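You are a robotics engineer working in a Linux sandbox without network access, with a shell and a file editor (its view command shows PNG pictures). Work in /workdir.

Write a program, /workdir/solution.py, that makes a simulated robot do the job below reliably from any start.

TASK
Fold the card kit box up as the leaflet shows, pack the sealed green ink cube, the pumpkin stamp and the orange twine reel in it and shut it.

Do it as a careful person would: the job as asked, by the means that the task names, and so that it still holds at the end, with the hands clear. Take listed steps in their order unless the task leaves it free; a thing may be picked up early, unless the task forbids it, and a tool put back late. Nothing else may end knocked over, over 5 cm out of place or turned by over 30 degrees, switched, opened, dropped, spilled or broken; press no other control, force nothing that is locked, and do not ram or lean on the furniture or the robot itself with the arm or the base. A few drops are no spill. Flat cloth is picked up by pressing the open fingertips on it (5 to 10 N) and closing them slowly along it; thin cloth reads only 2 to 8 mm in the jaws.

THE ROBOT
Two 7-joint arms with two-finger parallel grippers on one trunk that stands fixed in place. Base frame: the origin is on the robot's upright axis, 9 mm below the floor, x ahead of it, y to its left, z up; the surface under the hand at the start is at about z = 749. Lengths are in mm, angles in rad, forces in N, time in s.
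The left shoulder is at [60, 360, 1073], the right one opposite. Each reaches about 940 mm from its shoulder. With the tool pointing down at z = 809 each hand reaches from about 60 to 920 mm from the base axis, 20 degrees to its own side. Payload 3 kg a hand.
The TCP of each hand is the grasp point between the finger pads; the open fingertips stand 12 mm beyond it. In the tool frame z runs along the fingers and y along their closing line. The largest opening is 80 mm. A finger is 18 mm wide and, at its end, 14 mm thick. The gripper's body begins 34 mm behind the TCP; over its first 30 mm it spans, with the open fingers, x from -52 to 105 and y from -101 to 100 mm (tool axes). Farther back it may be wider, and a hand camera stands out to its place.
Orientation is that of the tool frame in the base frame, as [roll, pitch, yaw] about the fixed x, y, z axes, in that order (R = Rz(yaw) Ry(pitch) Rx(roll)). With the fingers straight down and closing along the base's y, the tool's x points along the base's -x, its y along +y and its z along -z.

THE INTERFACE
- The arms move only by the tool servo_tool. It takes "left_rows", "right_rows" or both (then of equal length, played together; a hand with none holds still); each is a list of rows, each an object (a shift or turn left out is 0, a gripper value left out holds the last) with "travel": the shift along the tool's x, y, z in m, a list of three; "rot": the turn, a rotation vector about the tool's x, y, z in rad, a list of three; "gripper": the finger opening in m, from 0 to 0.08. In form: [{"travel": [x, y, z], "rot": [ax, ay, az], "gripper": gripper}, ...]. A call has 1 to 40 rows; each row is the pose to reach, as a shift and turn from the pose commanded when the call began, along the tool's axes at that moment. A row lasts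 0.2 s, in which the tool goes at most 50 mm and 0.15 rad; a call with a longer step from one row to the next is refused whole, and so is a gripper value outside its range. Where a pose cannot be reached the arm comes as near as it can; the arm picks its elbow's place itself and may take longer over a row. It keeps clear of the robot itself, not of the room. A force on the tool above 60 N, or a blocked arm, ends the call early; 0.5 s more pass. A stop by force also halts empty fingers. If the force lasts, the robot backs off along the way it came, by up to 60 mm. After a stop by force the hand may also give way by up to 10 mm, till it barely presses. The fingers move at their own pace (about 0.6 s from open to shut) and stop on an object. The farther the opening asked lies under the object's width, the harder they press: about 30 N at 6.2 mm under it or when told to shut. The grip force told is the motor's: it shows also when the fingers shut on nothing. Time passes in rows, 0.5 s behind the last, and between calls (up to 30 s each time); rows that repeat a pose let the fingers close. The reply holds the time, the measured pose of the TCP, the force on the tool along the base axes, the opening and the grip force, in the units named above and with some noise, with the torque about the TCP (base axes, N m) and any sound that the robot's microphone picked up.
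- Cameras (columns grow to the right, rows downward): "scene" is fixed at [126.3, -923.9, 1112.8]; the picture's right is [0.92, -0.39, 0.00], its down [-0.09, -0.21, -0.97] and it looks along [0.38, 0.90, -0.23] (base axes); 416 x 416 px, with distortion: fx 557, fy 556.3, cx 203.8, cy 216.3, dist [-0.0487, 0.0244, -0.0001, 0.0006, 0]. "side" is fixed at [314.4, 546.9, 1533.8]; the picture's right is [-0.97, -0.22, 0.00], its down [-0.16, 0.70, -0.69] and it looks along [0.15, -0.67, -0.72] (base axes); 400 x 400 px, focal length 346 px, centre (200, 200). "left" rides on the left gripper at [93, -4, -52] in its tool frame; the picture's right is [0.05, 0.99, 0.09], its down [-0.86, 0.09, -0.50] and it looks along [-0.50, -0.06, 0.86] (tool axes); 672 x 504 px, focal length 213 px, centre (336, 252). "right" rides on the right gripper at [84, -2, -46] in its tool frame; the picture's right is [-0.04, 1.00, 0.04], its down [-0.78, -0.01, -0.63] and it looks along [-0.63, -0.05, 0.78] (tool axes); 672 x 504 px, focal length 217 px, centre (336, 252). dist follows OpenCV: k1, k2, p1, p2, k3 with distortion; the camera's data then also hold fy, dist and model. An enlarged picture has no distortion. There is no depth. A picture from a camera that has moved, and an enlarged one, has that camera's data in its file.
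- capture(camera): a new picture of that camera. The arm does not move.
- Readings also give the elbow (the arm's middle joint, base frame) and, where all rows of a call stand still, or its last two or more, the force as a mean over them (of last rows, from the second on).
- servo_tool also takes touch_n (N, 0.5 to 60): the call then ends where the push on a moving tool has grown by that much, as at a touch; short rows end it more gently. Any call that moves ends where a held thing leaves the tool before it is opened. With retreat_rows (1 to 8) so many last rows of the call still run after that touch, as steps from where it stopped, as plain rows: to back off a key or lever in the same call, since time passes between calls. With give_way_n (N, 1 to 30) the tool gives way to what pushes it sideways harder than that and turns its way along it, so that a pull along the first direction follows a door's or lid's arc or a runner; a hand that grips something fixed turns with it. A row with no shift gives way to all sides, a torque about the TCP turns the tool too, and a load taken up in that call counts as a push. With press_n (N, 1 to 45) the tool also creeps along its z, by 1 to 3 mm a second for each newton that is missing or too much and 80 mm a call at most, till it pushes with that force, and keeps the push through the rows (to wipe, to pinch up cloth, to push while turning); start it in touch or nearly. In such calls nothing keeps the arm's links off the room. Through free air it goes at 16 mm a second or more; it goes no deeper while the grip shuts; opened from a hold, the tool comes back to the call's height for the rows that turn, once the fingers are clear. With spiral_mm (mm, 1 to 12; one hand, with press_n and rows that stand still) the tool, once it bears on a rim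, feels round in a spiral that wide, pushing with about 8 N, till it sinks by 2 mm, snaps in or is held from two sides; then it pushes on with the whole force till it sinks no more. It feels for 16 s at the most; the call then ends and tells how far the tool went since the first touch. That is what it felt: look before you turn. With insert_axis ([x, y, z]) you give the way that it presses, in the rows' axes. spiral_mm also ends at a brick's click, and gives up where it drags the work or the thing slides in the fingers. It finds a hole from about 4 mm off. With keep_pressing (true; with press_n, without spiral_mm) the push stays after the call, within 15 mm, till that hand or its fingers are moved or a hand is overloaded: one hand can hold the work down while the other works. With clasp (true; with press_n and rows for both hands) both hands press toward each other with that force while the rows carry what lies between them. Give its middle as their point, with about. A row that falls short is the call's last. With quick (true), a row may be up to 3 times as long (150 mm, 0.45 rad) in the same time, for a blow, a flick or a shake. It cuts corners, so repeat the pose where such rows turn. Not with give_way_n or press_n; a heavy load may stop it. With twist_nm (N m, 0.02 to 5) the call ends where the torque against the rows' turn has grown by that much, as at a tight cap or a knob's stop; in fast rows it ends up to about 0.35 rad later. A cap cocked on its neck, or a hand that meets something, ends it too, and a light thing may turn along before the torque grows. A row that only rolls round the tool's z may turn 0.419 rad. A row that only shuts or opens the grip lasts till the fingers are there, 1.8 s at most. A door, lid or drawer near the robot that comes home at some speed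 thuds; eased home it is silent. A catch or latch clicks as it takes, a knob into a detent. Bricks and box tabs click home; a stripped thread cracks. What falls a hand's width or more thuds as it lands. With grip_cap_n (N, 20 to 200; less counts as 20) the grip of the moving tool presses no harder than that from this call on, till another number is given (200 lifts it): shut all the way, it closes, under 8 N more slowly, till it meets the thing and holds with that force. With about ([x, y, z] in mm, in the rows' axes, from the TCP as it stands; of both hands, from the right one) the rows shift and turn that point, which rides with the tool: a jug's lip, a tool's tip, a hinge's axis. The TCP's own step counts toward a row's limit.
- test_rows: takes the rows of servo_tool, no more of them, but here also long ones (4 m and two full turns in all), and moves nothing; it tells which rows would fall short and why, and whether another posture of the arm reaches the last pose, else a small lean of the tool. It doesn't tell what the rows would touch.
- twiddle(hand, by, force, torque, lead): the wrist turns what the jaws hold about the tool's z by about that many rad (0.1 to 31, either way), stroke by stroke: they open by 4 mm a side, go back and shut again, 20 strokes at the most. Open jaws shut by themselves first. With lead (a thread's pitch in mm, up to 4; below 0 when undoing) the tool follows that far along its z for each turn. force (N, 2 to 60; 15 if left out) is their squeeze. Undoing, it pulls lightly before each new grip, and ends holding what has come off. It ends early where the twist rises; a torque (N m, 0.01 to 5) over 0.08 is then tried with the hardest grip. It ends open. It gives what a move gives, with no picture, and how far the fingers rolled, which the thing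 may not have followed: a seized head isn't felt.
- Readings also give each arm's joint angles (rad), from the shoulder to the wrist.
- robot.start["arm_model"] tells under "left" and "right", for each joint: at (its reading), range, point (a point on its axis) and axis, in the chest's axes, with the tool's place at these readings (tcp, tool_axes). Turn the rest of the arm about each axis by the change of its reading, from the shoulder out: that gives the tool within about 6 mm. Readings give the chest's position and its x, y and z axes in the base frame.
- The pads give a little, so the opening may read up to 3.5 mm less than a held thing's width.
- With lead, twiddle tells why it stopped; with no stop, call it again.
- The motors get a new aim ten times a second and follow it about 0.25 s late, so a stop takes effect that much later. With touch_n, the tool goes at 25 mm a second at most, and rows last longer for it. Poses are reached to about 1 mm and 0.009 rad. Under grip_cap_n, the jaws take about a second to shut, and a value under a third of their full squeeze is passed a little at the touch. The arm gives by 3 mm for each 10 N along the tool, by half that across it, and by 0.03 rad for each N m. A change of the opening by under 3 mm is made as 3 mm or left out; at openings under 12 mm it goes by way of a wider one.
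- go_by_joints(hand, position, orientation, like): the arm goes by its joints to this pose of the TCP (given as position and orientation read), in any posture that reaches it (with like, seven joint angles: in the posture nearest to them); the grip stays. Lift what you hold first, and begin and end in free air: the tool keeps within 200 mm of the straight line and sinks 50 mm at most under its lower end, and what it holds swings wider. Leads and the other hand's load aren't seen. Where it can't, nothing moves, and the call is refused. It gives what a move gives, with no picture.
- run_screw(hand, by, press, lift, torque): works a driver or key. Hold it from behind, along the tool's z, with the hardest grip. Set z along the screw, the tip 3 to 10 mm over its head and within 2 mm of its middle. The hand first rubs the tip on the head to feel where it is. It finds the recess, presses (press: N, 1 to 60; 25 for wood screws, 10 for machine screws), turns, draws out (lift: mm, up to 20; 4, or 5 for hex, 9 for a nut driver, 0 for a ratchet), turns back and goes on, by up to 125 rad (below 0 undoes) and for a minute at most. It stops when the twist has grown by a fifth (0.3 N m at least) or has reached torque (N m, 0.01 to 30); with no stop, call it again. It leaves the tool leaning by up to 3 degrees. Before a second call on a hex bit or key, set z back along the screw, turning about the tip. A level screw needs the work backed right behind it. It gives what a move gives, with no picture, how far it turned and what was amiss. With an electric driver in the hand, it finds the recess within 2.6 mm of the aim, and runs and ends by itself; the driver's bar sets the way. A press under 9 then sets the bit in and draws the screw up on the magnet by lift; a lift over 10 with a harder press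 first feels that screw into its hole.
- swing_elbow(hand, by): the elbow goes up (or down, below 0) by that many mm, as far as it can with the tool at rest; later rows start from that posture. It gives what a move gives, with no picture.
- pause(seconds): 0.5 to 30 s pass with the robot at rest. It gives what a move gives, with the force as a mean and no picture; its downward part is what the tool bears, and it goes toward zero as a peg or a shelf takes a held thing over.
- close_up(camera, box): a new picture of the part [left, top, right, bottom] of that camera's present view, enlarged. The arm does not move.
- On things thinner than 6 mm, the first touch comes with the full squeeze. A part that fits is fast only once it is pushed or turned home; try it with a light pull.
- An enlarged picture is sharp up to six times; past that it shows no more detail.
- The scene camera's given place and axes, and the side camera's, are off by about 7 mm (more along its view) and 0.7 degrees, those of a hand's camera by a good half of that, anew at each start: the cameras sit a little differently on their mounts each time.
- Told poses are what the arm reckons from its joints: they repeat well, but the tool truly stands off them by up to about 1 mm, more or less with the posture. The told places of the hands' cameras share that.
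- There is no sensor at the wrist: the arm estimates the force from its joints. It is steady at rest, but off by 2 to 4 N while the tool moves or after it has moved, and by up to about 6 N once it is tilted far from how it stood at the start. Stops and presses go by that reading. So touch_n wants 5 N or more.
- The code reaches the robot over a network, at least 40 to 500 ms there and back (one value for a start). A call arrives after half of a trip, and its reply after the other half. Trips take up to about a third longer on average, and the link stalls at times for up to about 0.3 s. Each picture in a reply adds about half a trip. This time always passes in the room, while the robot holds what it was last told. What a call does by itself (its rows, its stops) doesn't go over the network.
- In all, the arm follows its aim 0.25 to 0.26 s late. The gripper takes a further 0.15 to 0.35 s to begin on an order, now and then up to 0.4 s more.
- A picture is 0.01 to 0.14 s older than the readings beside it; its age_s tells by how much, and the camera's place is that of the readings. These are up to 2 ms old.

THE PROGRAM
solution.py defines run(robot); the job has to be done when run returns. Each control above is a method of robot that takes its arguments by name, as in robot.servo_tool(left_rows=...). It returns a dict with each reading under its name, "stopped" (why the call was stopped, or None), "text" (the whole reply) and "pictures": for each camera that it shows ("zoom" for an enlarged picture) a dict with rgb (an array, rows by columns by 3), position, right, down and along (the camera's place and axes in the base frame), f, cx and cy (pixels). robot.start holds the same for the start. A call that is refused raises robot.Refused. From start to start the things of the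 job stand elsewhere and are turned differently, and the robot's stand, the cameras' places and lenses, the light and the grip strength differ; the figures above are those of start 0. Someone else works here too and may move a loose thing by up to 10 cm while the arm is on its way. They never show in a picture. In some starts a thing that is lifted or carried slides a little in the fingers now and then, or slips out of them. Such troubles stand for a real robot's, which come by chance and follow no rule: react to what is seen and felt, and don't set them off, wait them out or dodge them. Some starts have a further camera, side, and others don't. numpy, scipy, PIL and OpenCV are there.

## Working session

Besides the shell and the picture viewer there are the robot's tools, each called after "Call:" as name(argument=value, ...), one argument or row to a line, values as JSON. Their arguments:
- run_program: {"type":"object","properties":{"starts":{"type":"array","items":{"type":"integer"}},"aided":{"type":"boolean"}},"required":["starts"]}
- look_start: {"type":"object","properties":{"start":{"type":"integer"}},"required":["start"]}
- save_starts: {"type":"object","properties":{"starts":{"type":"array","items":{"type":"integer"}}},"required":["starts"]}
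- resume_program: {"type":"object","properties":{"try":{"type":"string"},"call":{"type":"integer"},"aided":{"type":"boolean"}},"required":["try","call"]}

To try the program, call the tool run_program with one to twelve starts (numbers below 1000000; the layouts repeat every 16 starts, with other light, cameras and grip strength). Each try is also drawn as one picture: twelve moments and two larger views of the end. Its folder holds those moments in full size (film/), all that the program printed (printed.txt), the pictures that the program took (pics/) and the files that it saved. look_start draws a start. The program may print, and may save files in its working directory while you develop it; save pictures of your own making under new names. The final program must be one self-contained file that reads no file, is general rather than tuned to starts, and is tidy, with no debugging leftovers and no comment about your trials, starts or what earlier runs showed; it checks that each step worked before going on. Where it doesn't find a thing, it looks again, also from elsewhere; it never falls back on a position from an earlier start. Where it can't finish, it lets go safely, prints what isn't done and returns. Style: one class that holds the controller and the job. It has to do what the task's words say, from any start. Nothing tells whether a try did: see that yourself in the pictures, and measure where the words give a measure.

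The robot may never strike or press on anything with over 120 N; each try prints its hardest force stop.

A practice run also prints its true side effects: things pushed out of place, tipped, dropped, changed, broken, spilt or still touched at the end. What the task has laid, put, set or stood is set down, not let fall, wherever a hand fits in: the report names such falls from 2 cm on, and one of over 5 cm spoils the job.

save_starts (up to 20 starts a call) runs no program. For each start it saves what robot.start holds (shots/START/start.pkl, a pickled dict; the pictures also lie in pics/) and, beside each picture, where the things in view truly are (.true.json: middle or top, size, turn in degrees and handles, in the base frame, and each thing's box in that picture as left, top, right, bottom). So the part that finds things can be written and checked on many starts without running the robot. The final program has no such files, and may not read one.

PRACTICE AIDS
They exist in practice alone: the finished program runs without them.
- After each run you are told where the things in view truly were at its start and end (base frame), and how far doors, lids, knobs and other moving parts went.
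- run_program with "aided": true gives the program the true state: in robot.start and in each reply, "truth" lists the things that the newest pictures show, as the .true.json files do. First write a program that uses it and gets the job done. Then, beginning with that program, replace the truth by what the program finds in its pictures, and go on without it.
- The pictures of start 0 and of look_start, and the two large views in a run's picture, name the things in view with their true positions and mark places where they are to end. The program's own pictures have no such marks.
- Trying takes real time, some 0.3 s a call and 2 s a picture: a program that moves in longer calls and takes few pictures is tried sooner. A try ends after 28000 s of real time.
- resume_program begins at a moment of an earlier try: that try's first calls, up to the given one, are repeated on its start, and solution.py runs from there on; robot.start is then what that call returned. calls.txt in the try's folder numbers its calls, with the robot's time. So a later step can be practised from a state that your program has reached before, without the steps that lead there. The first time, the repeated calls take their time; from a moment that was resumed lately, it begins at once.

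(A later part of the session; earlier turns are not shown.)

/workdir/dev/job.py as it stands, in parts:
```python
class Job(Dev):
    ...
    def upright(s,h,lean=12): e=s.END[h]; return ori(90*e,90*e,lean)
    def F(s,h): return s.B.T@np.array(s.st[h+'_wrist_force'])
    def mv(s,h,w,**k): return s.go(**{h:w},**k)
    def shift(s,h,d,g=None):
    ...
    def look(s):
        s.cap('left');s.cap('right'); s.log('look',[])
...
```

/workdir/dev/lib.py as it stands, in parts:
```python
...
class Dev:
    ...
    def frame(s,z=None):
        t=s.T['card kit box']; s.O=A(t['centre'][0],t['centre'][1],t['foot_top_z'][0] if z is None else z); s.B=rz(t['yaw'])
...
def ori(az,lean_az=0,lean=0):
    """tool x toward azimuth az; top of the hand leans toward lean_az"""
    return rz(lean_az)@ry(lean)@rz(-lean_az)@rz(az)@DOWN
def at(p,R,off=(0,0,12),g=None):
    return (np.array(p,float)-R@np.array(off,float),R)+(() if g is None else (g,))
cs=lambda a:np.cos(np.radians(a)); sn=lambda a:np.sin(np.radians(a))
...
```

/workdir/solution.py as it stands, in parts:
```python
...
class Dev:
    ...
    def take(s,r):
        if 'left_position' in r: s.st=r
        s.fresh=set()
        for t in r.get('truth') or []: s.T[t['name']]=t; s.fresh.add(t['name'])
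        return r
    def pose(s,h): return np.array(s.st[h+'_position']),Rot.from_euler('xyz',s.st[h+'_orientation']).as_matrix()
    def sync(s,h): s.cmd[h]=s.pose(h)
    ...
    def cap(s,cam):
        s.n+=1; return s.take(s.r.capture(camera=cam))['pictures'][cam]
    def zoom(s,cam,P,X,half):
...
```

View /workdir/tmp/a.png

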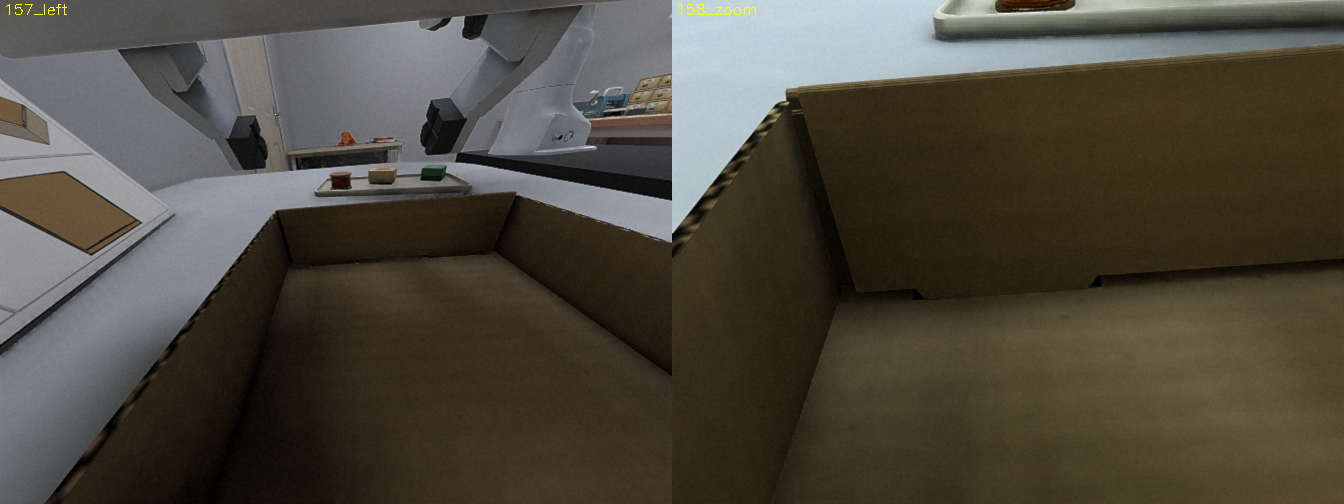

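```bash
cd /workdir
cat > dev/run.py <<'E'
def main(s):
    h='right'
    s.mv('left',[at((40,100,100),ori(90,90,20))]); s.frame(735.3)
    Q=lambda z: at((0,7-66.5,z),ori(270),(0,0,12),70)
    s.mv(h,[Q(70),Q(50)],tag='over')
    for z in(45,42,39,36,32): s.mv(h,[Q(z)],v=20,tag='down')
    s.mv(h,[Q(32)],hold=8,tag='hold')
    s.mv(h,[Q(70)],tag='up'); s.mv(h,[Q(70)],hold=10,tag='wait')
    s.look()
E
sh dev/mk 41 119
```

```text
(no output)
```

Call:
resume_program(
  try="041_start1",
  call=119,
  aided=true,
)

```text
start 1: the program ran to its end; ended at 215 s after 12 calls; force stops 0; side effects: none; picture: runs/042_start1/film.png
truly, at the start (base frame, mm): card kit box middle [438.0, 200.0, 737.0], turned 0.0 degrees; sealed green ink cube middle [403.0, -104.0, 750.0], turned -125.0 degrees; card kit box inside top [438.0, 202.0, 738.0], turned 0.0 degrees; pumpkin stamp middle [492.0, -105.0, 751.0], turned 155.0 degrees; orange twine reel middle [568.0, -84.0, 752.0], turned -177.0 degrees; card kit box right side middle [535.0, 199.0, 737.0], turned to 0.0 degrees (shut 90.0, open 0.0); card kit box right back ear middle [535.0, 286.0, 737.0], turned to 0.0 degrees (shut 90.0, open 0.0); card kit box right front ear middle [535.0, 111.0, 737.0], turned to -0.0 degrees (shut 90.0, open 0.0); kit box leaflet middle [839.0, 225.0, 868.0], turned -72.0 degrees; kit goods tray middle [489.0, -88.0, 741.0], turned -98.0 degrees; card kit box back wall middle [438.0, 287.0, 737.0], turned to -0.0 degrees (shut 90.0, open 0.0); card kit box front wall middle [438.0, 113.0, 737.0], turned to -0.0 degrees (shut 90.0, open 0.0); card kit box right lid wing middle [526.0, 371.0, 737.0], turned to 0.0 degrees (shut 90.0, open 0.0); card kit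 box wall top middle [438.0, 89.0, 737.0], turned to -0.0 degrees (shut 90.0, open 0.0); card kit box inner wall middle [437.0, 65.0, 737.0], turned to 0.0 degrees (shut 90.0, open 0.0); card kit box lid middle [439.0, 369.0, 737.0], turned to -0.0 degrees (shut 90.0, open 0.0)
truly, at the end (base frame, mm): card kit box middle [531.0, 207.0, 737.0], turned 2.0 degrees; sealed green ink cube middle [403.0, -104.0, 750.0], turned -125.0 degrees; card kit box inside top [531.0, 209.0, 738.0], turned 2.0 degrees; pumpkin stamp middle [492.0, -105.0, 751.0], turned 155.0 degrees; orange twine reel middle [568.0, -84.0, 752.0], turned -177.0 degrees; card kit box wall top middle [533.0, 144.0, 779.0], turned to 70.3 degrees (shut 90.0, open 0.0); card kit box inner wall middle [533.0, 148.0, 760.0], turned to 106.9 degrees (shut 90.0, open 0.0); card kit box front wall middle [533.0, 141.0, 758.0], turned to 89.6 degrees (shut 90.0, open 0.0); card kit box left front ear middle [482.0, 142.0, 758.0], turned to 89.5 degrees (shut 90.0, open 0.0); card kit box right front ear middle [585.0, 146.0, 758.0], turned to 89.5 degrees (shut 90.0, open 0.0); card kit box right back ear middle [586.0, 283.0, 758.0], turned to 62.1 degrees (shut 90.0, open 0.0); card kit box left side middle [454.0, 205.0, 758.0], turned to 87.9 degrees (shut 90.0, open 0.0); card kit box right side middle [609.0, 210.0, 758.0], turned to 88.0 degrees (shut 90.0, open 0.0); card kit box back wall middle [529.0, 295.0, 737.0], turned to -0.1 degrees (shut 90.0, open 0.0); card kit box left back ear middle [472.0, 280.0, 758.0], turned to 59.9 degrees (shut 90.0, open 0.0); card kit box lid middle [526.0, 376.0, 737.0], turned to 0.1 degrees (shut 90.0, open 0.0)
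truly, parts that move: card kit box right side turns from 90 (shut) to 0 (open) degrees: 0 at the start, 0 to 88 on the way, 88 at the end; card kit box right back ear turns from 90 (shut) to 0 (open) degrees: 0 at the start, 0 to 62.1 on the way, 62.1 at the end; card kit box right front ear turns from 90 (shut) to 0 (open) degrees: -0 at the start, -0 to 90.2 on the way, 89.5 at the end; card kit box back wall turns from 90 (shut) to 0 (open) degrees: -0 at the start, -0.1 to -0 on the way, -0.1 at the end; card kit box front wall turns from 90 (shut) to 0 (open) degrees: -0 at the start, -0 to 90.3 on the way, 89.6 at the end; card kit box right lid wing turns from 90 (shut) to 0 (open) degrees: 0 at the start, 0 to 0 on the way, 0 at the end; card kit box wall top turns from 90 (shut) to 0 (open) degrees: -0 at the start, -0 to 70.5 on the way, 70.3 at the end; card kit box inner wall turns from 90 (shut) to 0 (open) degrees: 0 at the start, 0 to 107.8 on the way, 106.9 at the end
121 over: r[ 0.2 -58.7 62. ] e[0.2 0.8 0. ] F[-0.5 -0.1 1.1] g70.6 w-1.0 | Rs=88 Ls=88 Rfe=90 Lfe=90? Rbe=62 Lbe=60 fw=90 wt=70 iw=108 bw=-0 lid=0 box[531, 208, 737],2,0
122 down: r[ 0.2 -58.5 58.7] e[0.2 1. 1.7] F[-1.4 -1.8 4.4] g70.2 w-1.1 | Ls=88 bw=-0 box[532, 208, 737],2,0
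123 down: r[ 0.1 -58.5 58.5] e[0.1 1. 4.5] F[-1.9 -1.6 10.1] g70.2 w-1.1 | wt=70 iw=108
124 down: r[ 0.2 -58.5 58.3] e[0.2 1. 7.3] F[-3.5 -3.7 16.4] g70.2 w-1.1 | wt=70 iw=107
125 down: r[ 0.2 -58.4 58.2] e[0.2 1.1 10.2] F[-5.5 -6.1 22.6] g70.2 w-1.1 | Rfe=90 fw=90 wt=70 iw=107
126 down: r[ 0.2 -58.3 58.1] e[0.2 1.2 14.1] F[-6.5 -7.3 28.4] g70.2 w-1.1 | Rfe=90 fw=90 wt=70 iw=107
127 hold: r[ 0.2 -58.1 58.1] e[0.2 1.4 14.1] F[-6.2 -6.7 28.1] g70.2 w-1.1 | Rfe=90 fw=90 wt=70
128 up: r[ 0. -59.2 81.1] e[0. 0.3 -0.9] F[-0.7 -1. -0.6] g70.6 w-1.0 | Ls=88 Rfe=90 fw=90 wt=70 iw=107 bw=-0 box[531, 207, 737],2,0
129 wait: r[ 0. -59. 81.3] e[0. 0.5 -0.7] F[-0.6 -1. -0.7] g70.6 w-1.0 | 
131 look: | Lfe=90
```

```bash
cd /workdir && cat > dev/run.py <<'E'
def main(s):
    h='right'; u=0
    Q=lambda z,g,l=0: at((u,3-66.5,z),ori(360,90,l),(0,0,12),g)
    def a(): print([s.T['card kit box '+k]['now'] for k in('front wall','wall top','inner wall')],s.st['right_gripper_force'])
    s.mv(h,[Q(70,40)],w=1.4); s.mv(h,[Q(22,40)],tag='over')
    s.mv(h,[Q(22,0)],hold=3,tag='shut',grip_cap_n=20); a()
    for z in(16,10,5,0,-5): s.mv(h,[Q(z,0)],v=20,tag='down'); a()
    s.mv(h,[Q(12,0)],tag='up')
    s.mv(h,[Q(12,40)],hold=3,tag='open'); a()
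    s.look()
E
sh dev/mk 42 128
```

```text
(no output)
```

Call:
resume_program(
  try="042_start1",
  call=128,
  aided=true,
)

```text
start 1: the program crashed; ended at 211 s after 0 calls; force stops 0; side effects: none; picture: runs/043_start1/film.png
truly, at the start (base frame, mm): card kit box middle [438.0, 200.0, 737.0], turned 0.0 degrees; sealed green ink cube middle [403.0, -104.0, 750.0], turned -125.0 degrees; card kit box inside top [438.0, 202.0, 738.0], turned 0.0 degrees; pumpkin stamp middle [492.0, -105.0, 751.0], turned 155.0 degrees; orange twine reel middle [568.0, -84.0, 752.0], turned -177.0 degrees; card kit box right side middle [535.0, 199.0, 737.0], turned to 0.0 degrees (shut 90.0, open 0.0); card kit box right back ear middle [535.0, 286.0, 737.0], turned to 0.0 degrees (shut 90.0, open 0.0); card kit box right front ear middle [535.0, 111.0, 737.0], turned to -0.0 degrees (shut 90.0, open 0.0); kit box leaflet middle [839.0, 225.0, 868.0], turned -72.0 degrees; kit goods tray middle [489.0, -88.0, 741.0], turned -98.0 degrees; card kit box back wall middle [438.0, 287.0, 737.0], turned to -0.0 degrees (shut 90.0, open 0.0); card kit box front wall middle [438.0, 113.0, 737.0], turned to -0.0 degrees (shut 90.0, open 0.0); card kit box right lid wing middle [526.0, 371.0, 737.0], turned to 0.0 degrees (shut 90.0, open 0.0); card kit box wall top middle [438.0, 89.0, 737.0], turned to -0.0 degrees (shut 90.0, open 0.0); card kit box inner wall middle [437.0, 65.0, 737.0], turned to 0.0 degrees (shut 90.0, open 0.0); card kit box lid middle [439.0, 369.0, 737.0], turned to -0.0 degrees (shut 90.0, open 0.0)
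truly, at the end (base frame, mm): card kit box middle [531.0, 207.0, 737.0], turned 2.0 degrees; sealed green ink cube middle [403.0, -104.0, 750.0], turned -125.0 degrees; card kit box inside top [531.0, 209.0, 738.0], turned 2.0 degrees; pumpkin stamp middle [492.0, -105.0, 751.0], turned 155.0 degrees; orange twine reel middle [568.0, -84.0, 752.0], turned -177.0 degrees; card kit box wall top middle [533.0, 144.0, 779.0], turned to 70.3 degrees (shut 90.0, open 0.0); card kit box inner wall middle [533.0, 148.0, 760.0], turned to 106.9 degrees (shut 90.0, open 0.0); card kit box front wall middle [533.0, 141.0, 758.0], turned to 89.6 degrees (shut 90.0, open 0.0); card kit box right front ear middle [585.0, 146.0, 758.0], turned to 89.5 degrees (shut 90.0, open 0.0); card kit box right back ear middle [586.0, 283.0, 758.0], turned to 62.1 degrees (shut 90.0, open 0.0); card kit box left side middle [454.0, 205.0, 758.0], turned to 87.9 degrees (shut 90.0, open 0.0); card kit box right side middle [609.0, 210.0, 758.0], turned to 88.0 degrees (shut 90.0, open 0.0); card kit box back wall middle [529.0, 295.0, 737.0], turned to -0.1 degrees (shut 90.0, open 0.0); card kit box left back ear middle [472.0, 280.0, 758.0], turned to 59.9 degrees (shut 90.0, open 0.0); card kit box lid middle [526.0, 376.0, 737.0], turned to 0.1 degrees (shut 90.0, open 0.0); card kit box right lid wing middle [613.0, 382.0, 737.0], turned to 0.0 degrees (shut 90.0, open 0.0)
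truly, parts that move: card kit box right side turns from 90 (shut) to 0 (open) degrees: 0 at the start, 0 to 88 on the way, 88 at the end; card kit box right back ear turns from 90 (shut) to 0 (open) degrees: 0 at the start, 0 to 62.1 on the way, 62.1 at the end; card kit box right front ear turns from 90 (shut) to 0 (open) degrees: -0 at the start, -0 to 90.2 on the way, 89.5 at the end; card kit box back wall turns from 90 (shut) to 0 (open) degrees: -0 at the start, -0.1 to -0 on the way, -0.1 at the end; card kit box front wall turns from 90 (shut) to 0 (open) degrees: -0 at the start, -0 to 90.3 on the way, 89.6 at the end; card kit box right lid wing turns from 90 (shut) to 0 (open) degrees: 0 at the start, 0 to 0 on the way, 0 at the end; card kit box wall top turns from 90 (shut) to 0 (open) degrees: -0 at the start, -0 to 70.5 on the way, 70.3 at the end; card kit box inner wall turns from 90 (shut) to 0 (open) degrees: 0 at the start, 0 to 107.8 on the way, 106.9 at the end
Traceback (most recent call last):
  File "solution.py", line 127, in run
    try: main(d)
         ~~~~^^^
  File "solution.py", line 247, in main
    s.mv(h,[Q(70,40)],w=1.4); s.mv(h,[Q(22,40)],tag='over')
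    ~~~~^^^^^^^^^^^^^^^^^^^^
TypeError: Job.mv() got multiple values for argument 'w'
```

```bash
cd /workdir && sed -i 's/def mv(s,h,w,\*\*k): return s.go(\*\*{h:w},\*\*k)/def mv(s,h,ws,**k): return s.go(**{h:ws},**k)/' dev/job.py && cat > tmp/dry.py <<'E'
"""dry run of solution.py against a fake robot that follows commands exactly"""
import sys,pickle,runpy,os,io,contextlib,numpy as np
from scipy.spatial.transform import Rotation as Rot
class Fake:
    class Refused(Exception): pass
    def __init__(s,res):
        s.start=pickle.load(open('/workdir/shots/1/start.pkl','rb')); s.st=dict(s.start); s.t=0
        if res:
            for h,(p,R) in res['cmd'].items(): s.st[h+'_position']=p; s.st[h+'_orientation']=list(Rot.from_matrix(R).as_euler('xyz'))
        import json,glob
        s.st['truth']=list(json.load(open('/workdir/runs/036_start1/states.json'))['75']['T'].values()) if not res else []
        s.start=dict(s.st)
    def rep(s): return dict(s.st,text='t: 0',stopped=None)
    def servo_tool(s,**k):
        for h in('left','right'):
            if h+'_rows' in k:
                r=k[h+'_rows']; R=Rot.from_euler('xyz',s.st[h+'_orientation']); n=len(r)
                s.st[h+'_position']=list(s.st[h+'_position']+R.apply(r[-1]['travel'])*1000); s.st[h+'_orientation']=list((R*Rot.from_rotvec(r[-1]['rot'])).as_euler('xyz'))
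                P=np.array([[0,0,0]]+[x['travel'] for x in r]); Q=Rot.from_rotvec([[0,0,0]]+[x['rot'] for x in r])
                assert np.linalg.norm(np.diff(P,axis=0),axis=1).max()<=.05 and (Q[:-1].inv()*Q[1:]).magnitude().max()<=.15,'step too long'
                assert all(0<=x.get('gripper',0)<=.08 for x in r)
        s.t+=n*.2+.7; return s.rep()
    def go_by_joints(s,hand,position,orientation,like=None):
        s.st[hand+'_position']=position; s.st[hand+'_orientation']=orientation; s.t+=2; return s.rep()
    def capture(s,camera): return s.rep()
    def close_up(s,camera,box): return dict(s.rep(),pictures={'zoom':s.st['pictures'][camera]})
os.chdir('/tmp'); g=runpy.run_path('/workdir/solution.py'); r=Fake(g['RESUME'])
with contextlib.redirect_stdout(io.StringIO()): g['run'](r)
print('dry ok, about %.0f s'%r.t)
E
echo 'python3 tmp/dry.py 2>&1 | tail -4' >> dev/mk; sed -i 's/,w=1.4)/)/' dev/run.py; sh dev/mk 42 128
```

```text
dry ok, about 14 s
```

Call:
resume_program(
  try="042_start1",
  call=128,
  aided=true,
)

```text
start 1: the program ran to its end; ended at 230 s after 12 calls; force stops 0; side effects: the hand isn't clear of kit box; picture: runs/044_start1/film.png
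truly, at the start (base frame, mm): card kit box middle [438.0, 200.0, 737.0], turned 0.0 degrees; sealed green ink cube middle [403.0, -104.0, 750.0], turned -125.0 degrees; card kit box inside top [438.0, 202.0, 738.0], turned 0.0 degrees; pumpkin stamp middle [492.0, -105.0, 751.0], turned 155.0 degrees; orange twine reel middle [568.0, -84.0, 752.0], turned -177.0 degrees; card kit box right side middle [535.0, 199.0, 737.0], turned to 0.0 degrees (shut 90.0, open 0.0); card kit box right back ear middle [535.0, 286.0, 737.0], turned to 0.0 degrees (shut 90.0, open 0.0); card kit box right front ear middle [535.0, 111.0, 737.0], turned to -0.0 degrees (shut 90.0, open 0.0); kit box leaflet middle [839.0, 225.0, 868.0], turned -72.0 degrees; kit goods tray middle [489.0, -88.0, 741.0], turned -98.0 degrees; card kit box back wall middle [438.0, 287.0, 737.0], turned to -0.0 degrees (shut 90.0, open 0.0); card kit box front wall middle [438.0, 113.0, 737.0], turned to -0.0 degrees (shut 90.0, open 0.0); card kit box right lid wing middle [526.0, 371.0, 737.0], turned to 0.0 degrees (shut 90.0, open 0.0); card kit box wall top middle [438.0, 89.0, 737.0], turned to -0.0 degrees (shut 90.0, open 0.0); card kit box inner wall middle [437.0, 65.0, 737.0], turned to 0.0 degrees (shut 90.0, open 0.0); card kit box lid middle [439.0, 369.0, 737.0], turned to -0.0 degrees (shut 90.0, open 0.0)
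truly, at the end (base frame, mm): card kit box middle [529.0, 207.0, 737.0], turned 2.0 degrees; sealed green ink cube middle [403.0, -104.0, 750.0], turned -125.0 degrees; card kit box inside top [529.0, 209.0, 738.0], turned 2.0 degrees; pumpkin stamp middle [492.0, -105.0, 751.0], turned 155.0 degrees; orange twine reel middle [568.0, -84.0, 752.0], turned -177.0 degrees; card kit box inner wall middle [531.0, 148.0, 759.0], turned to 99.2 degrees (shut 90.0, open 0.0); card kit box front wall middle [532.0, 141.0, 758.0], turned to 89.4 degrees (shut 90.0, open 0.0); card kit box wall top middle [532.0, 144.0, 779.0], turned to 79.6 degrees (shut 90.0, open 0.0); card kit box right front ear middle [583.0, 146.0, 758.0], turned to 89.5 degrees (shut 90.0, open 0.0); card kit box left front ear middle [480.0, 142.0, 758.0], turned to 89.5 degrees (shut 90.0, open 0.0); card kit box right back ear middle [583.0, 284.0, 758.0], turned to 62.1 degrees (shut 90.0, open 0.0); card kit box right side middle [606.0, 210.0, 758.0], turned to 88.5 degrees (shut 90.0, open 0.0); card kit box left side middle [452.0, 204.0, 758.0], turned to 88.5 degrees (shut 90.0, open 0.0); card kit box back wall middle [526.0, 295.0, 737.0], turned to -0.0 degrees (shut 90.0, open 0.0); card kit box left back ear middle [469.0, 280.0, 758.0], turned to 59.9 degrees (shut 90.0, open 0.0); card kit box lid middle [523.0, 377.0, 737.0], turned to -0.0 degrees (shut 90.0, open 0.0)
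truly, parts that move: card kit box right side turns from 90 (shut) to 0 (open) degrees: 0 at the start, 0 to 88.5 on the way, 88.5 at the end; card kit box right back ear turns from 90 (shut) to 0 (open) degrees: 0 at the start, 0 to 62.1 on the way, 62.1 at the end; card kit box right front ear turns from 90 (shut) to 0 (open) degrees: -0 at the start, -0 to 89.9 on the way, 89.5 at the end; card kit box back wall turns from 90 (shut) to 0 (open) degrees: -0 at the start, -0.1 to 0.1 on the way, -0 at the end; card kit box front wall turns from 90 (shut) to 0 (open) degrees: -0 at the start, -0 to 90.5 on the way, 89.4 at the end; card kit box right lid wing turns from 90 (shut) to 0 (open) degrees: 0 at the start, 0 to 0 on the way, 0 at the end; card kit box wall top turns from 90 (shut) to 0 (open) degrees: -0 at the start, -0 to 79.9 on the way, 79.6 at the end; card kit box inner wall turns from 90 (shut) to 0 (open) degrees: 0 at the start, 0 to 108.4 on the way, 99.2 at the end
130 over: r[-0.4 -63.1 34.2] e[-0.4 0.4 0.2] F[0.2 -2.6 -0.2] g40.6 w-1.2 | Rs=88 Ls=88 Rfe=90 Lfe=90 Rbe=62 Lbe=60 fw=90 wt=70 iw=107 bw=-0 lid=0 box[531, 207, 737],2,0
131 shut: r[ 0.1 -63.2 34.1] e[0.1 0.3 0.1] F[0.4 -2.4 -0.1] g9.4 w-1.2 | Ls=88 Rfe=90 Lfe=90 fw=90 wt=72 iw=108 bw=0 lid=0 box[531, 208, 737],2,0
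[89.9, 71.8, 108.4] 26.6
132 down: r[ 0.6 -63.1 33.9] e[0.6 0.4 5.9] F[-1.3 -4.1 11.9] g9.4 w-1.2 | wt=72 bw=-0
[89.9, 71.7, 108.4] 27.4
133 down: r[ 0.6 -63. 33.9] e[0.6 0.5 11.9] F[-4.6 -7.8 24.2] g9.4 w-1.2 | Rfe=90 Lfe=90 fw=90
[90.1, 71.7, 108.4] 26.7
  ! ['heard: click, click']
134 down: r[ 0.4 -62.8 32.7] e[0.4 0.7 15.7] F[-7.1 -9.7 30.5] g9.8 w-1.2 | Rs=88 Ls=88 Rfe=90 Lfe=90 fw=90 wt=80 iw=101 bw=-0
[90.5, 79.7, 100.8] 21.4
135 down: r[ 1. -62.6 30. ] e[1. 0.9 18. ] F[-7.2 -11.5 35.8] g9.8 w-1.2 | Rs=88 Ls=88 Rfe=90 Lfe=90 fw=90
[90.3, 79.7, 100.8] 21.1
136 down: r[ 2.5 -62.6 23.2] e[2.5 0.9 16.2] F[-6.3 -8.7 31.2] g9.4 w-1.2 | Rfe=90 Lfe=90 fw=90 wt=80 iw=101 lid=0 box[532, 208, 737],2,0
[90.0, 79.9, 100.6] 21.6
137 up: r[-0. -63.6 23.5] e[-0. -0.1 -0.5] F[-0.3 -2. 0. ] g9.4 w-1.2 | fw=90 bw=0 box[529, 207, 738],2,0
138 open: r[ 0.1 -63.6 23.9] e[0.1 -0.1 -0.1] F[0. -2. 0.5] g40.6 w-1.2 | Rfe=90 Lfe=90 fw=89 wt=80 iw=99 bw=-0 lid=-0 box[529, 207, 737],2,0
[89.4, 79.6, 99.2] 0.1
140 look: |
```

```bash
cd /workdir
cat > dev/run.py <<'E'
def main(s):
    h='right'; s.frame(735.3)
    Q=lambda z,g,v=0: at((0,v+3-66.5,z),ori(360),(0,0,12),g)
    s.mv(h,[Q(70,70)]); s.mv(h,[at((0,-62,70),s.upright(h,15)),at((0,-62,50),s.upright(h,15))])
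    s.mv(h,[at((0,-62,31),s.upright(h,15))],v=40,tag='press')
    h='left'; R=s.upright(h,10)
    P=lambda a,z=24: at((-(75-44*sn(a)+11*cs(a)*-1*-1*0),63.5+44*cs(a)+9*sn(a),z),R,g=0)
    s.mv(h,[at((-40,110,80),R,g=0),at((-40,110,24),R)])
    for a in(90,110,120,130,145):
        s.mv(h,[P(a)],v=40,tag='a%d'%a)
        if np.linalg.norm(s.F(h))>14: break
    s.mv(h,[P(a)],hold=6); s.mv(h,[P(80),at((-30,105,24),R),at((-30,105,80),R)],tag='rel')
    s.look()
E
sh dev/mk 44 138
```

```text
dry ok, about 17 s
```

Call:
resume_program(
  try="044_start1",
  call=138,
  aided=true,
)

```text
start 1: the program ran to its end; ended at 249 s after 13 calls; force stops 0; side effects: kit box roll is still touched; picture: runs/045_start1/film.png
truly, at the start (base frame, mm): card kit box middle [438.0, 200.0, 737.0], turned 0.0 degrees; sealed green ink cube middle [403.0, -104.0, 750.0], turned -125.0 degrees; card kit box inside top [438.0, 202.0, 738.0], turned 0.0 degrees; pumpkin stamp middle [492.0, -105.0, 751.0], turned 155.0 degrees; orange twine reel middle [568.0, -84.0, 752.0], turned -177.0 degrees; card kit box right side middle [535.0, 199.0, 737.0], turned to 0.0 degrees (shut 90.0, open 0.0); card kit box right back ear middle [535.0, 286.0, 737.0], turned to 0.0 degrees (shut 90.0, open 0.0); card kit box right front ear middle [535.0, 111.0, 737.0], turned to -0.0 degrees (shut 90.0, open 0.0); kit box leaflet middle [839.0, 225.0, 868.0], turned -72.0 degrees; kit goods tray middle [489.0, -88.0, 741.0], turned -98.0 degrees; card kit box back wall middle [438.0, 287.0, 737.0], turned to -0.0 degrees (shut 90.0, open 0.0); card kit box front wall middle [438.0, 113.0, 737.0], turned to -0.0 degrees (shut 90.0, open 0.0); card kit box right lid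 wing middle [526.0, 371.0, 737.0], turned to 0.0 degrees (shut 90.0, open 0.0); card kit box wall top middle [438.0, 89.0, 737.0], turned to -0.0 degrees (shut 90.0, open 0.0); card kit box inner wall middle [437.0, 65.0, 737.0], turned to 0.0 degrees (shut 90.0, open 0.0); card kit box lid middle [439.0, 369.0, 737.0], turned to -0.0 degrees (shut 90.0, open 0.0)
truly, at the end (base frame, mm): card kit box middle [529.0, 208.0, 737.0], turned 2.0 degrees; sealed green ink cube middle [403.0, -104.0, 750.0], turned -125.0 degrees; card kit box inside top [529.0, 210.0, 738.0], turned 2.0 degrees; pumpkin stamp middle [492.0, -105.0, 751.0], turned 155.0 degrees; orange twine reel middle [568.0, -84.0, 752.0], turned -177.0 degrees; card kit box wall top middle [532.0, 145.0, 778.0], turned to 79.6 degrees (shut 90.0, open 0.0); card kit box inner wall middle [532.0, 149.0, 759.0], turned to 99.2 degrees (shut 90.0, open 0.0); card kit box front wall middle [532.0, 142.0, 758.0], turned to 90.7 degrees (shut 90.0, open 0.0); card kit box right front ear middle [583.0, 147.0, 758.0], turned to 91.0 degrees (shut 90.0, open 0.0); card kit box left back ear middle [473.0, 269.0, 758.0], turned to 90.1 degrees (shut 90.0, open 0.0); card kit box back wall middle [526.0, 295.0, 737.0], turned to -0.0 degrees (shut 90.0, open 0.0); card kit box left side middle [452.0, 205.0, 758.0], turned to 88.5 degrees (shut 90.0, open 0.0); card kit box right side middle [606.0, 211.0, 758.0], turned to 88.5 degrees (shut 90.0, open 0.0); card kit box lid middle [523.0, 377.0, 737.0], turned to -0.0 degrees (shut 90.0, open 0.0); card kit box right back ear middle [583.0, 284.0, 758.0], turned to 62.1 degrees (shut 90.0, open 0.0); card kit box left lid wing middle [435.0, 376.0, 737.0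], turned to 0.0 degrees (shut 90.0, open 0.0)
truly, parts that move: card kit box right side turns from 90 (shut) to 0 (open) degrees: 0 at the start, 0 to 88.5 on the way, 88.5 at the end; card kit box right back ear turns from 90 (shut) to 0 (open) degrees: 0 at the start, 0 to 62.1 on the way, 62.1 at the end; card kit box right front ear turns from 90 (shut) to 0 (open) degrees: -0 at the start, -0 to 91 on the way, 91 at the end; card kit box back wall turns from 90 (shut) to 0 (open) degrees: -0 at the start, -0.1 to 0.1 on the way, -0 at the end; card kit box front wall turns from 90 (shut) to 0 (open) degrees: -0 at the start, -0 to 90.7 on the way, 90.7 at the end; card kit box right lid wing turns from 90 (shut) to 0 (open) degrees: 0 at the start, 0 to 0 on the way, 0 at the end; card kit box wall top turns from 90 (shut) to 0 (open) degrees: -0 at the start, -0 to 79.9 on the way, 79.6 at the end; card kit box inner wall turns from 90 (shut) to 0 (open) degrees: 0 at the start, 0 to 108.4 on the way, 99.2 at the end
141 press: r[-0. -64.3 56.5] e[-0. 0.8 13.9] F[-6. -8.5 28. ] g70.6 w-1.1 | Rs=88 Ls=88 Rfe=91 Lfe=91 Rbe=62 Lbe=60 fw=91 wt=80 iw=99 box[529, 208, 737],2,0
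143 a90: l[-30.4 74.5 35.4] e[0.6 -0.1 -0.4] F[-1.6 1.2 0.1] g0.0 w-1.0 | Rfe=91 Lfe=91 Lbe=93
144 a110: l[-33.2 58.7 36.4] e[0.5 -0.3 0.6] F[0.1 1.9 -0.5] g0.0 w-1.0 | Lbe=120
145 a120: l[-36.3 51.4 36.5] e[0.6 0. 0.7] F[0.9 1.1 -0.1] g0.0 w-1.0 | Lbe=132
146 a130: l[-41.2 44. 36.3] e[0.1 -0.2 0.5] F[0.4 2.1 -1. ] g0.0 w-1.0 | Lbe=146
147 a145: l[-48.8 34.8 36.3] e[0.9 0.1 0.5] F[2.1 0.7 -1.2] g0.0 w-1.0 | Lbe=162
149 rel: l[-30.4 107.9 91.8] e[-0.4 0.8 -0. ] F[0.8 0.6 -1.1] g0.0 w-0.8 | Lbe=90
151 look: |
```

```bash
cd /workdir
for r in 010 011 012 013 014; do echo == $r; grep -n "Rs=1[01]\|Ls=1[01]" runs/${r}_start1/printed.txt | cut -c1-170 | head -8; done; grep -h "s=1[01][0-9]" runs/02[46]_start1/printed.txt
```

```text
== 010
12:16 120: l[31.2 35. 43.5] e[3. 0. 0.5] F[9.8 1.6 -3. ] g71.0 | Rs=111 box[436, 201, 737],1,0
14:18 135: l[24.6 35.8 42.9] e[5.4 0.8 2.9] F[13.6 1.7 3.2] g71.0 rot1 | Rs=110 fw=0 box[430, 199, 737],4,0
16:20 155: l[23.9 34.2 41.8] e[10.7 -0.8 9.8] F[20.5 -0.1 15.4] g71.0 rot2 | Rs=111 box[430, 199, 737],4,0
== 011
1:1 110: l[32.1 35.7 43.8] e[2.9 0.7 0.8] F[9.9 -2.2 -2.4] g71.0 | Rs=108 box[430, 200, 737],5,0
4:3 110: l[31.9 36.3 43.3] e[2.7 1.3 0.3] F[10.3 0.8 -3.5] g71.0 | Rs=108 box[430, 200, 737],5,0
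5:3 held: l[31.3 36.2 43.5] e[2.1 1.2 0.5] F[8.3 0.8 -2.1] g71.0 | Rs=108
7:5 110: l[31.7 35.9 43.2] e[2.5 0.9 0.2] F[8.3 0. -4.4] g71.0 | Rs=108
8:5 held: l[30.9 36.2 43.6] e[1.7 1.2 0.6] F[6.7 0.1 -2.3] g70.6 | Rs=108 box[429, 200, 737],6,0
== 012
5:10 p2: l[42.9 35.7 44.2] e[1.1 -0.3 2.7] F[2. -2.3 3.4] g49.9 | Rs=109 box[438, 202, 737],0,0
== 013
13:46 16: l[-79. 46.1 22.7] e[-3.1 1.1 -2.1] F[-7.2 2.7 -2.9] g71.0 | Ls=11
== 014
10 p2: r[-80.3 -44.4 42.3] e[-1.3 0.6 2.3] F[-5.6 0.4 4.3] g0.0 w-0.9 | Ls=104
14 p2: l[41.5 44.9 42.4] e[2.5 -0.1 1.8] F[10.6 -1.9 2. ] g51.1 w-0.9 | Rs=110 box[524, 206, 737],3,0
```

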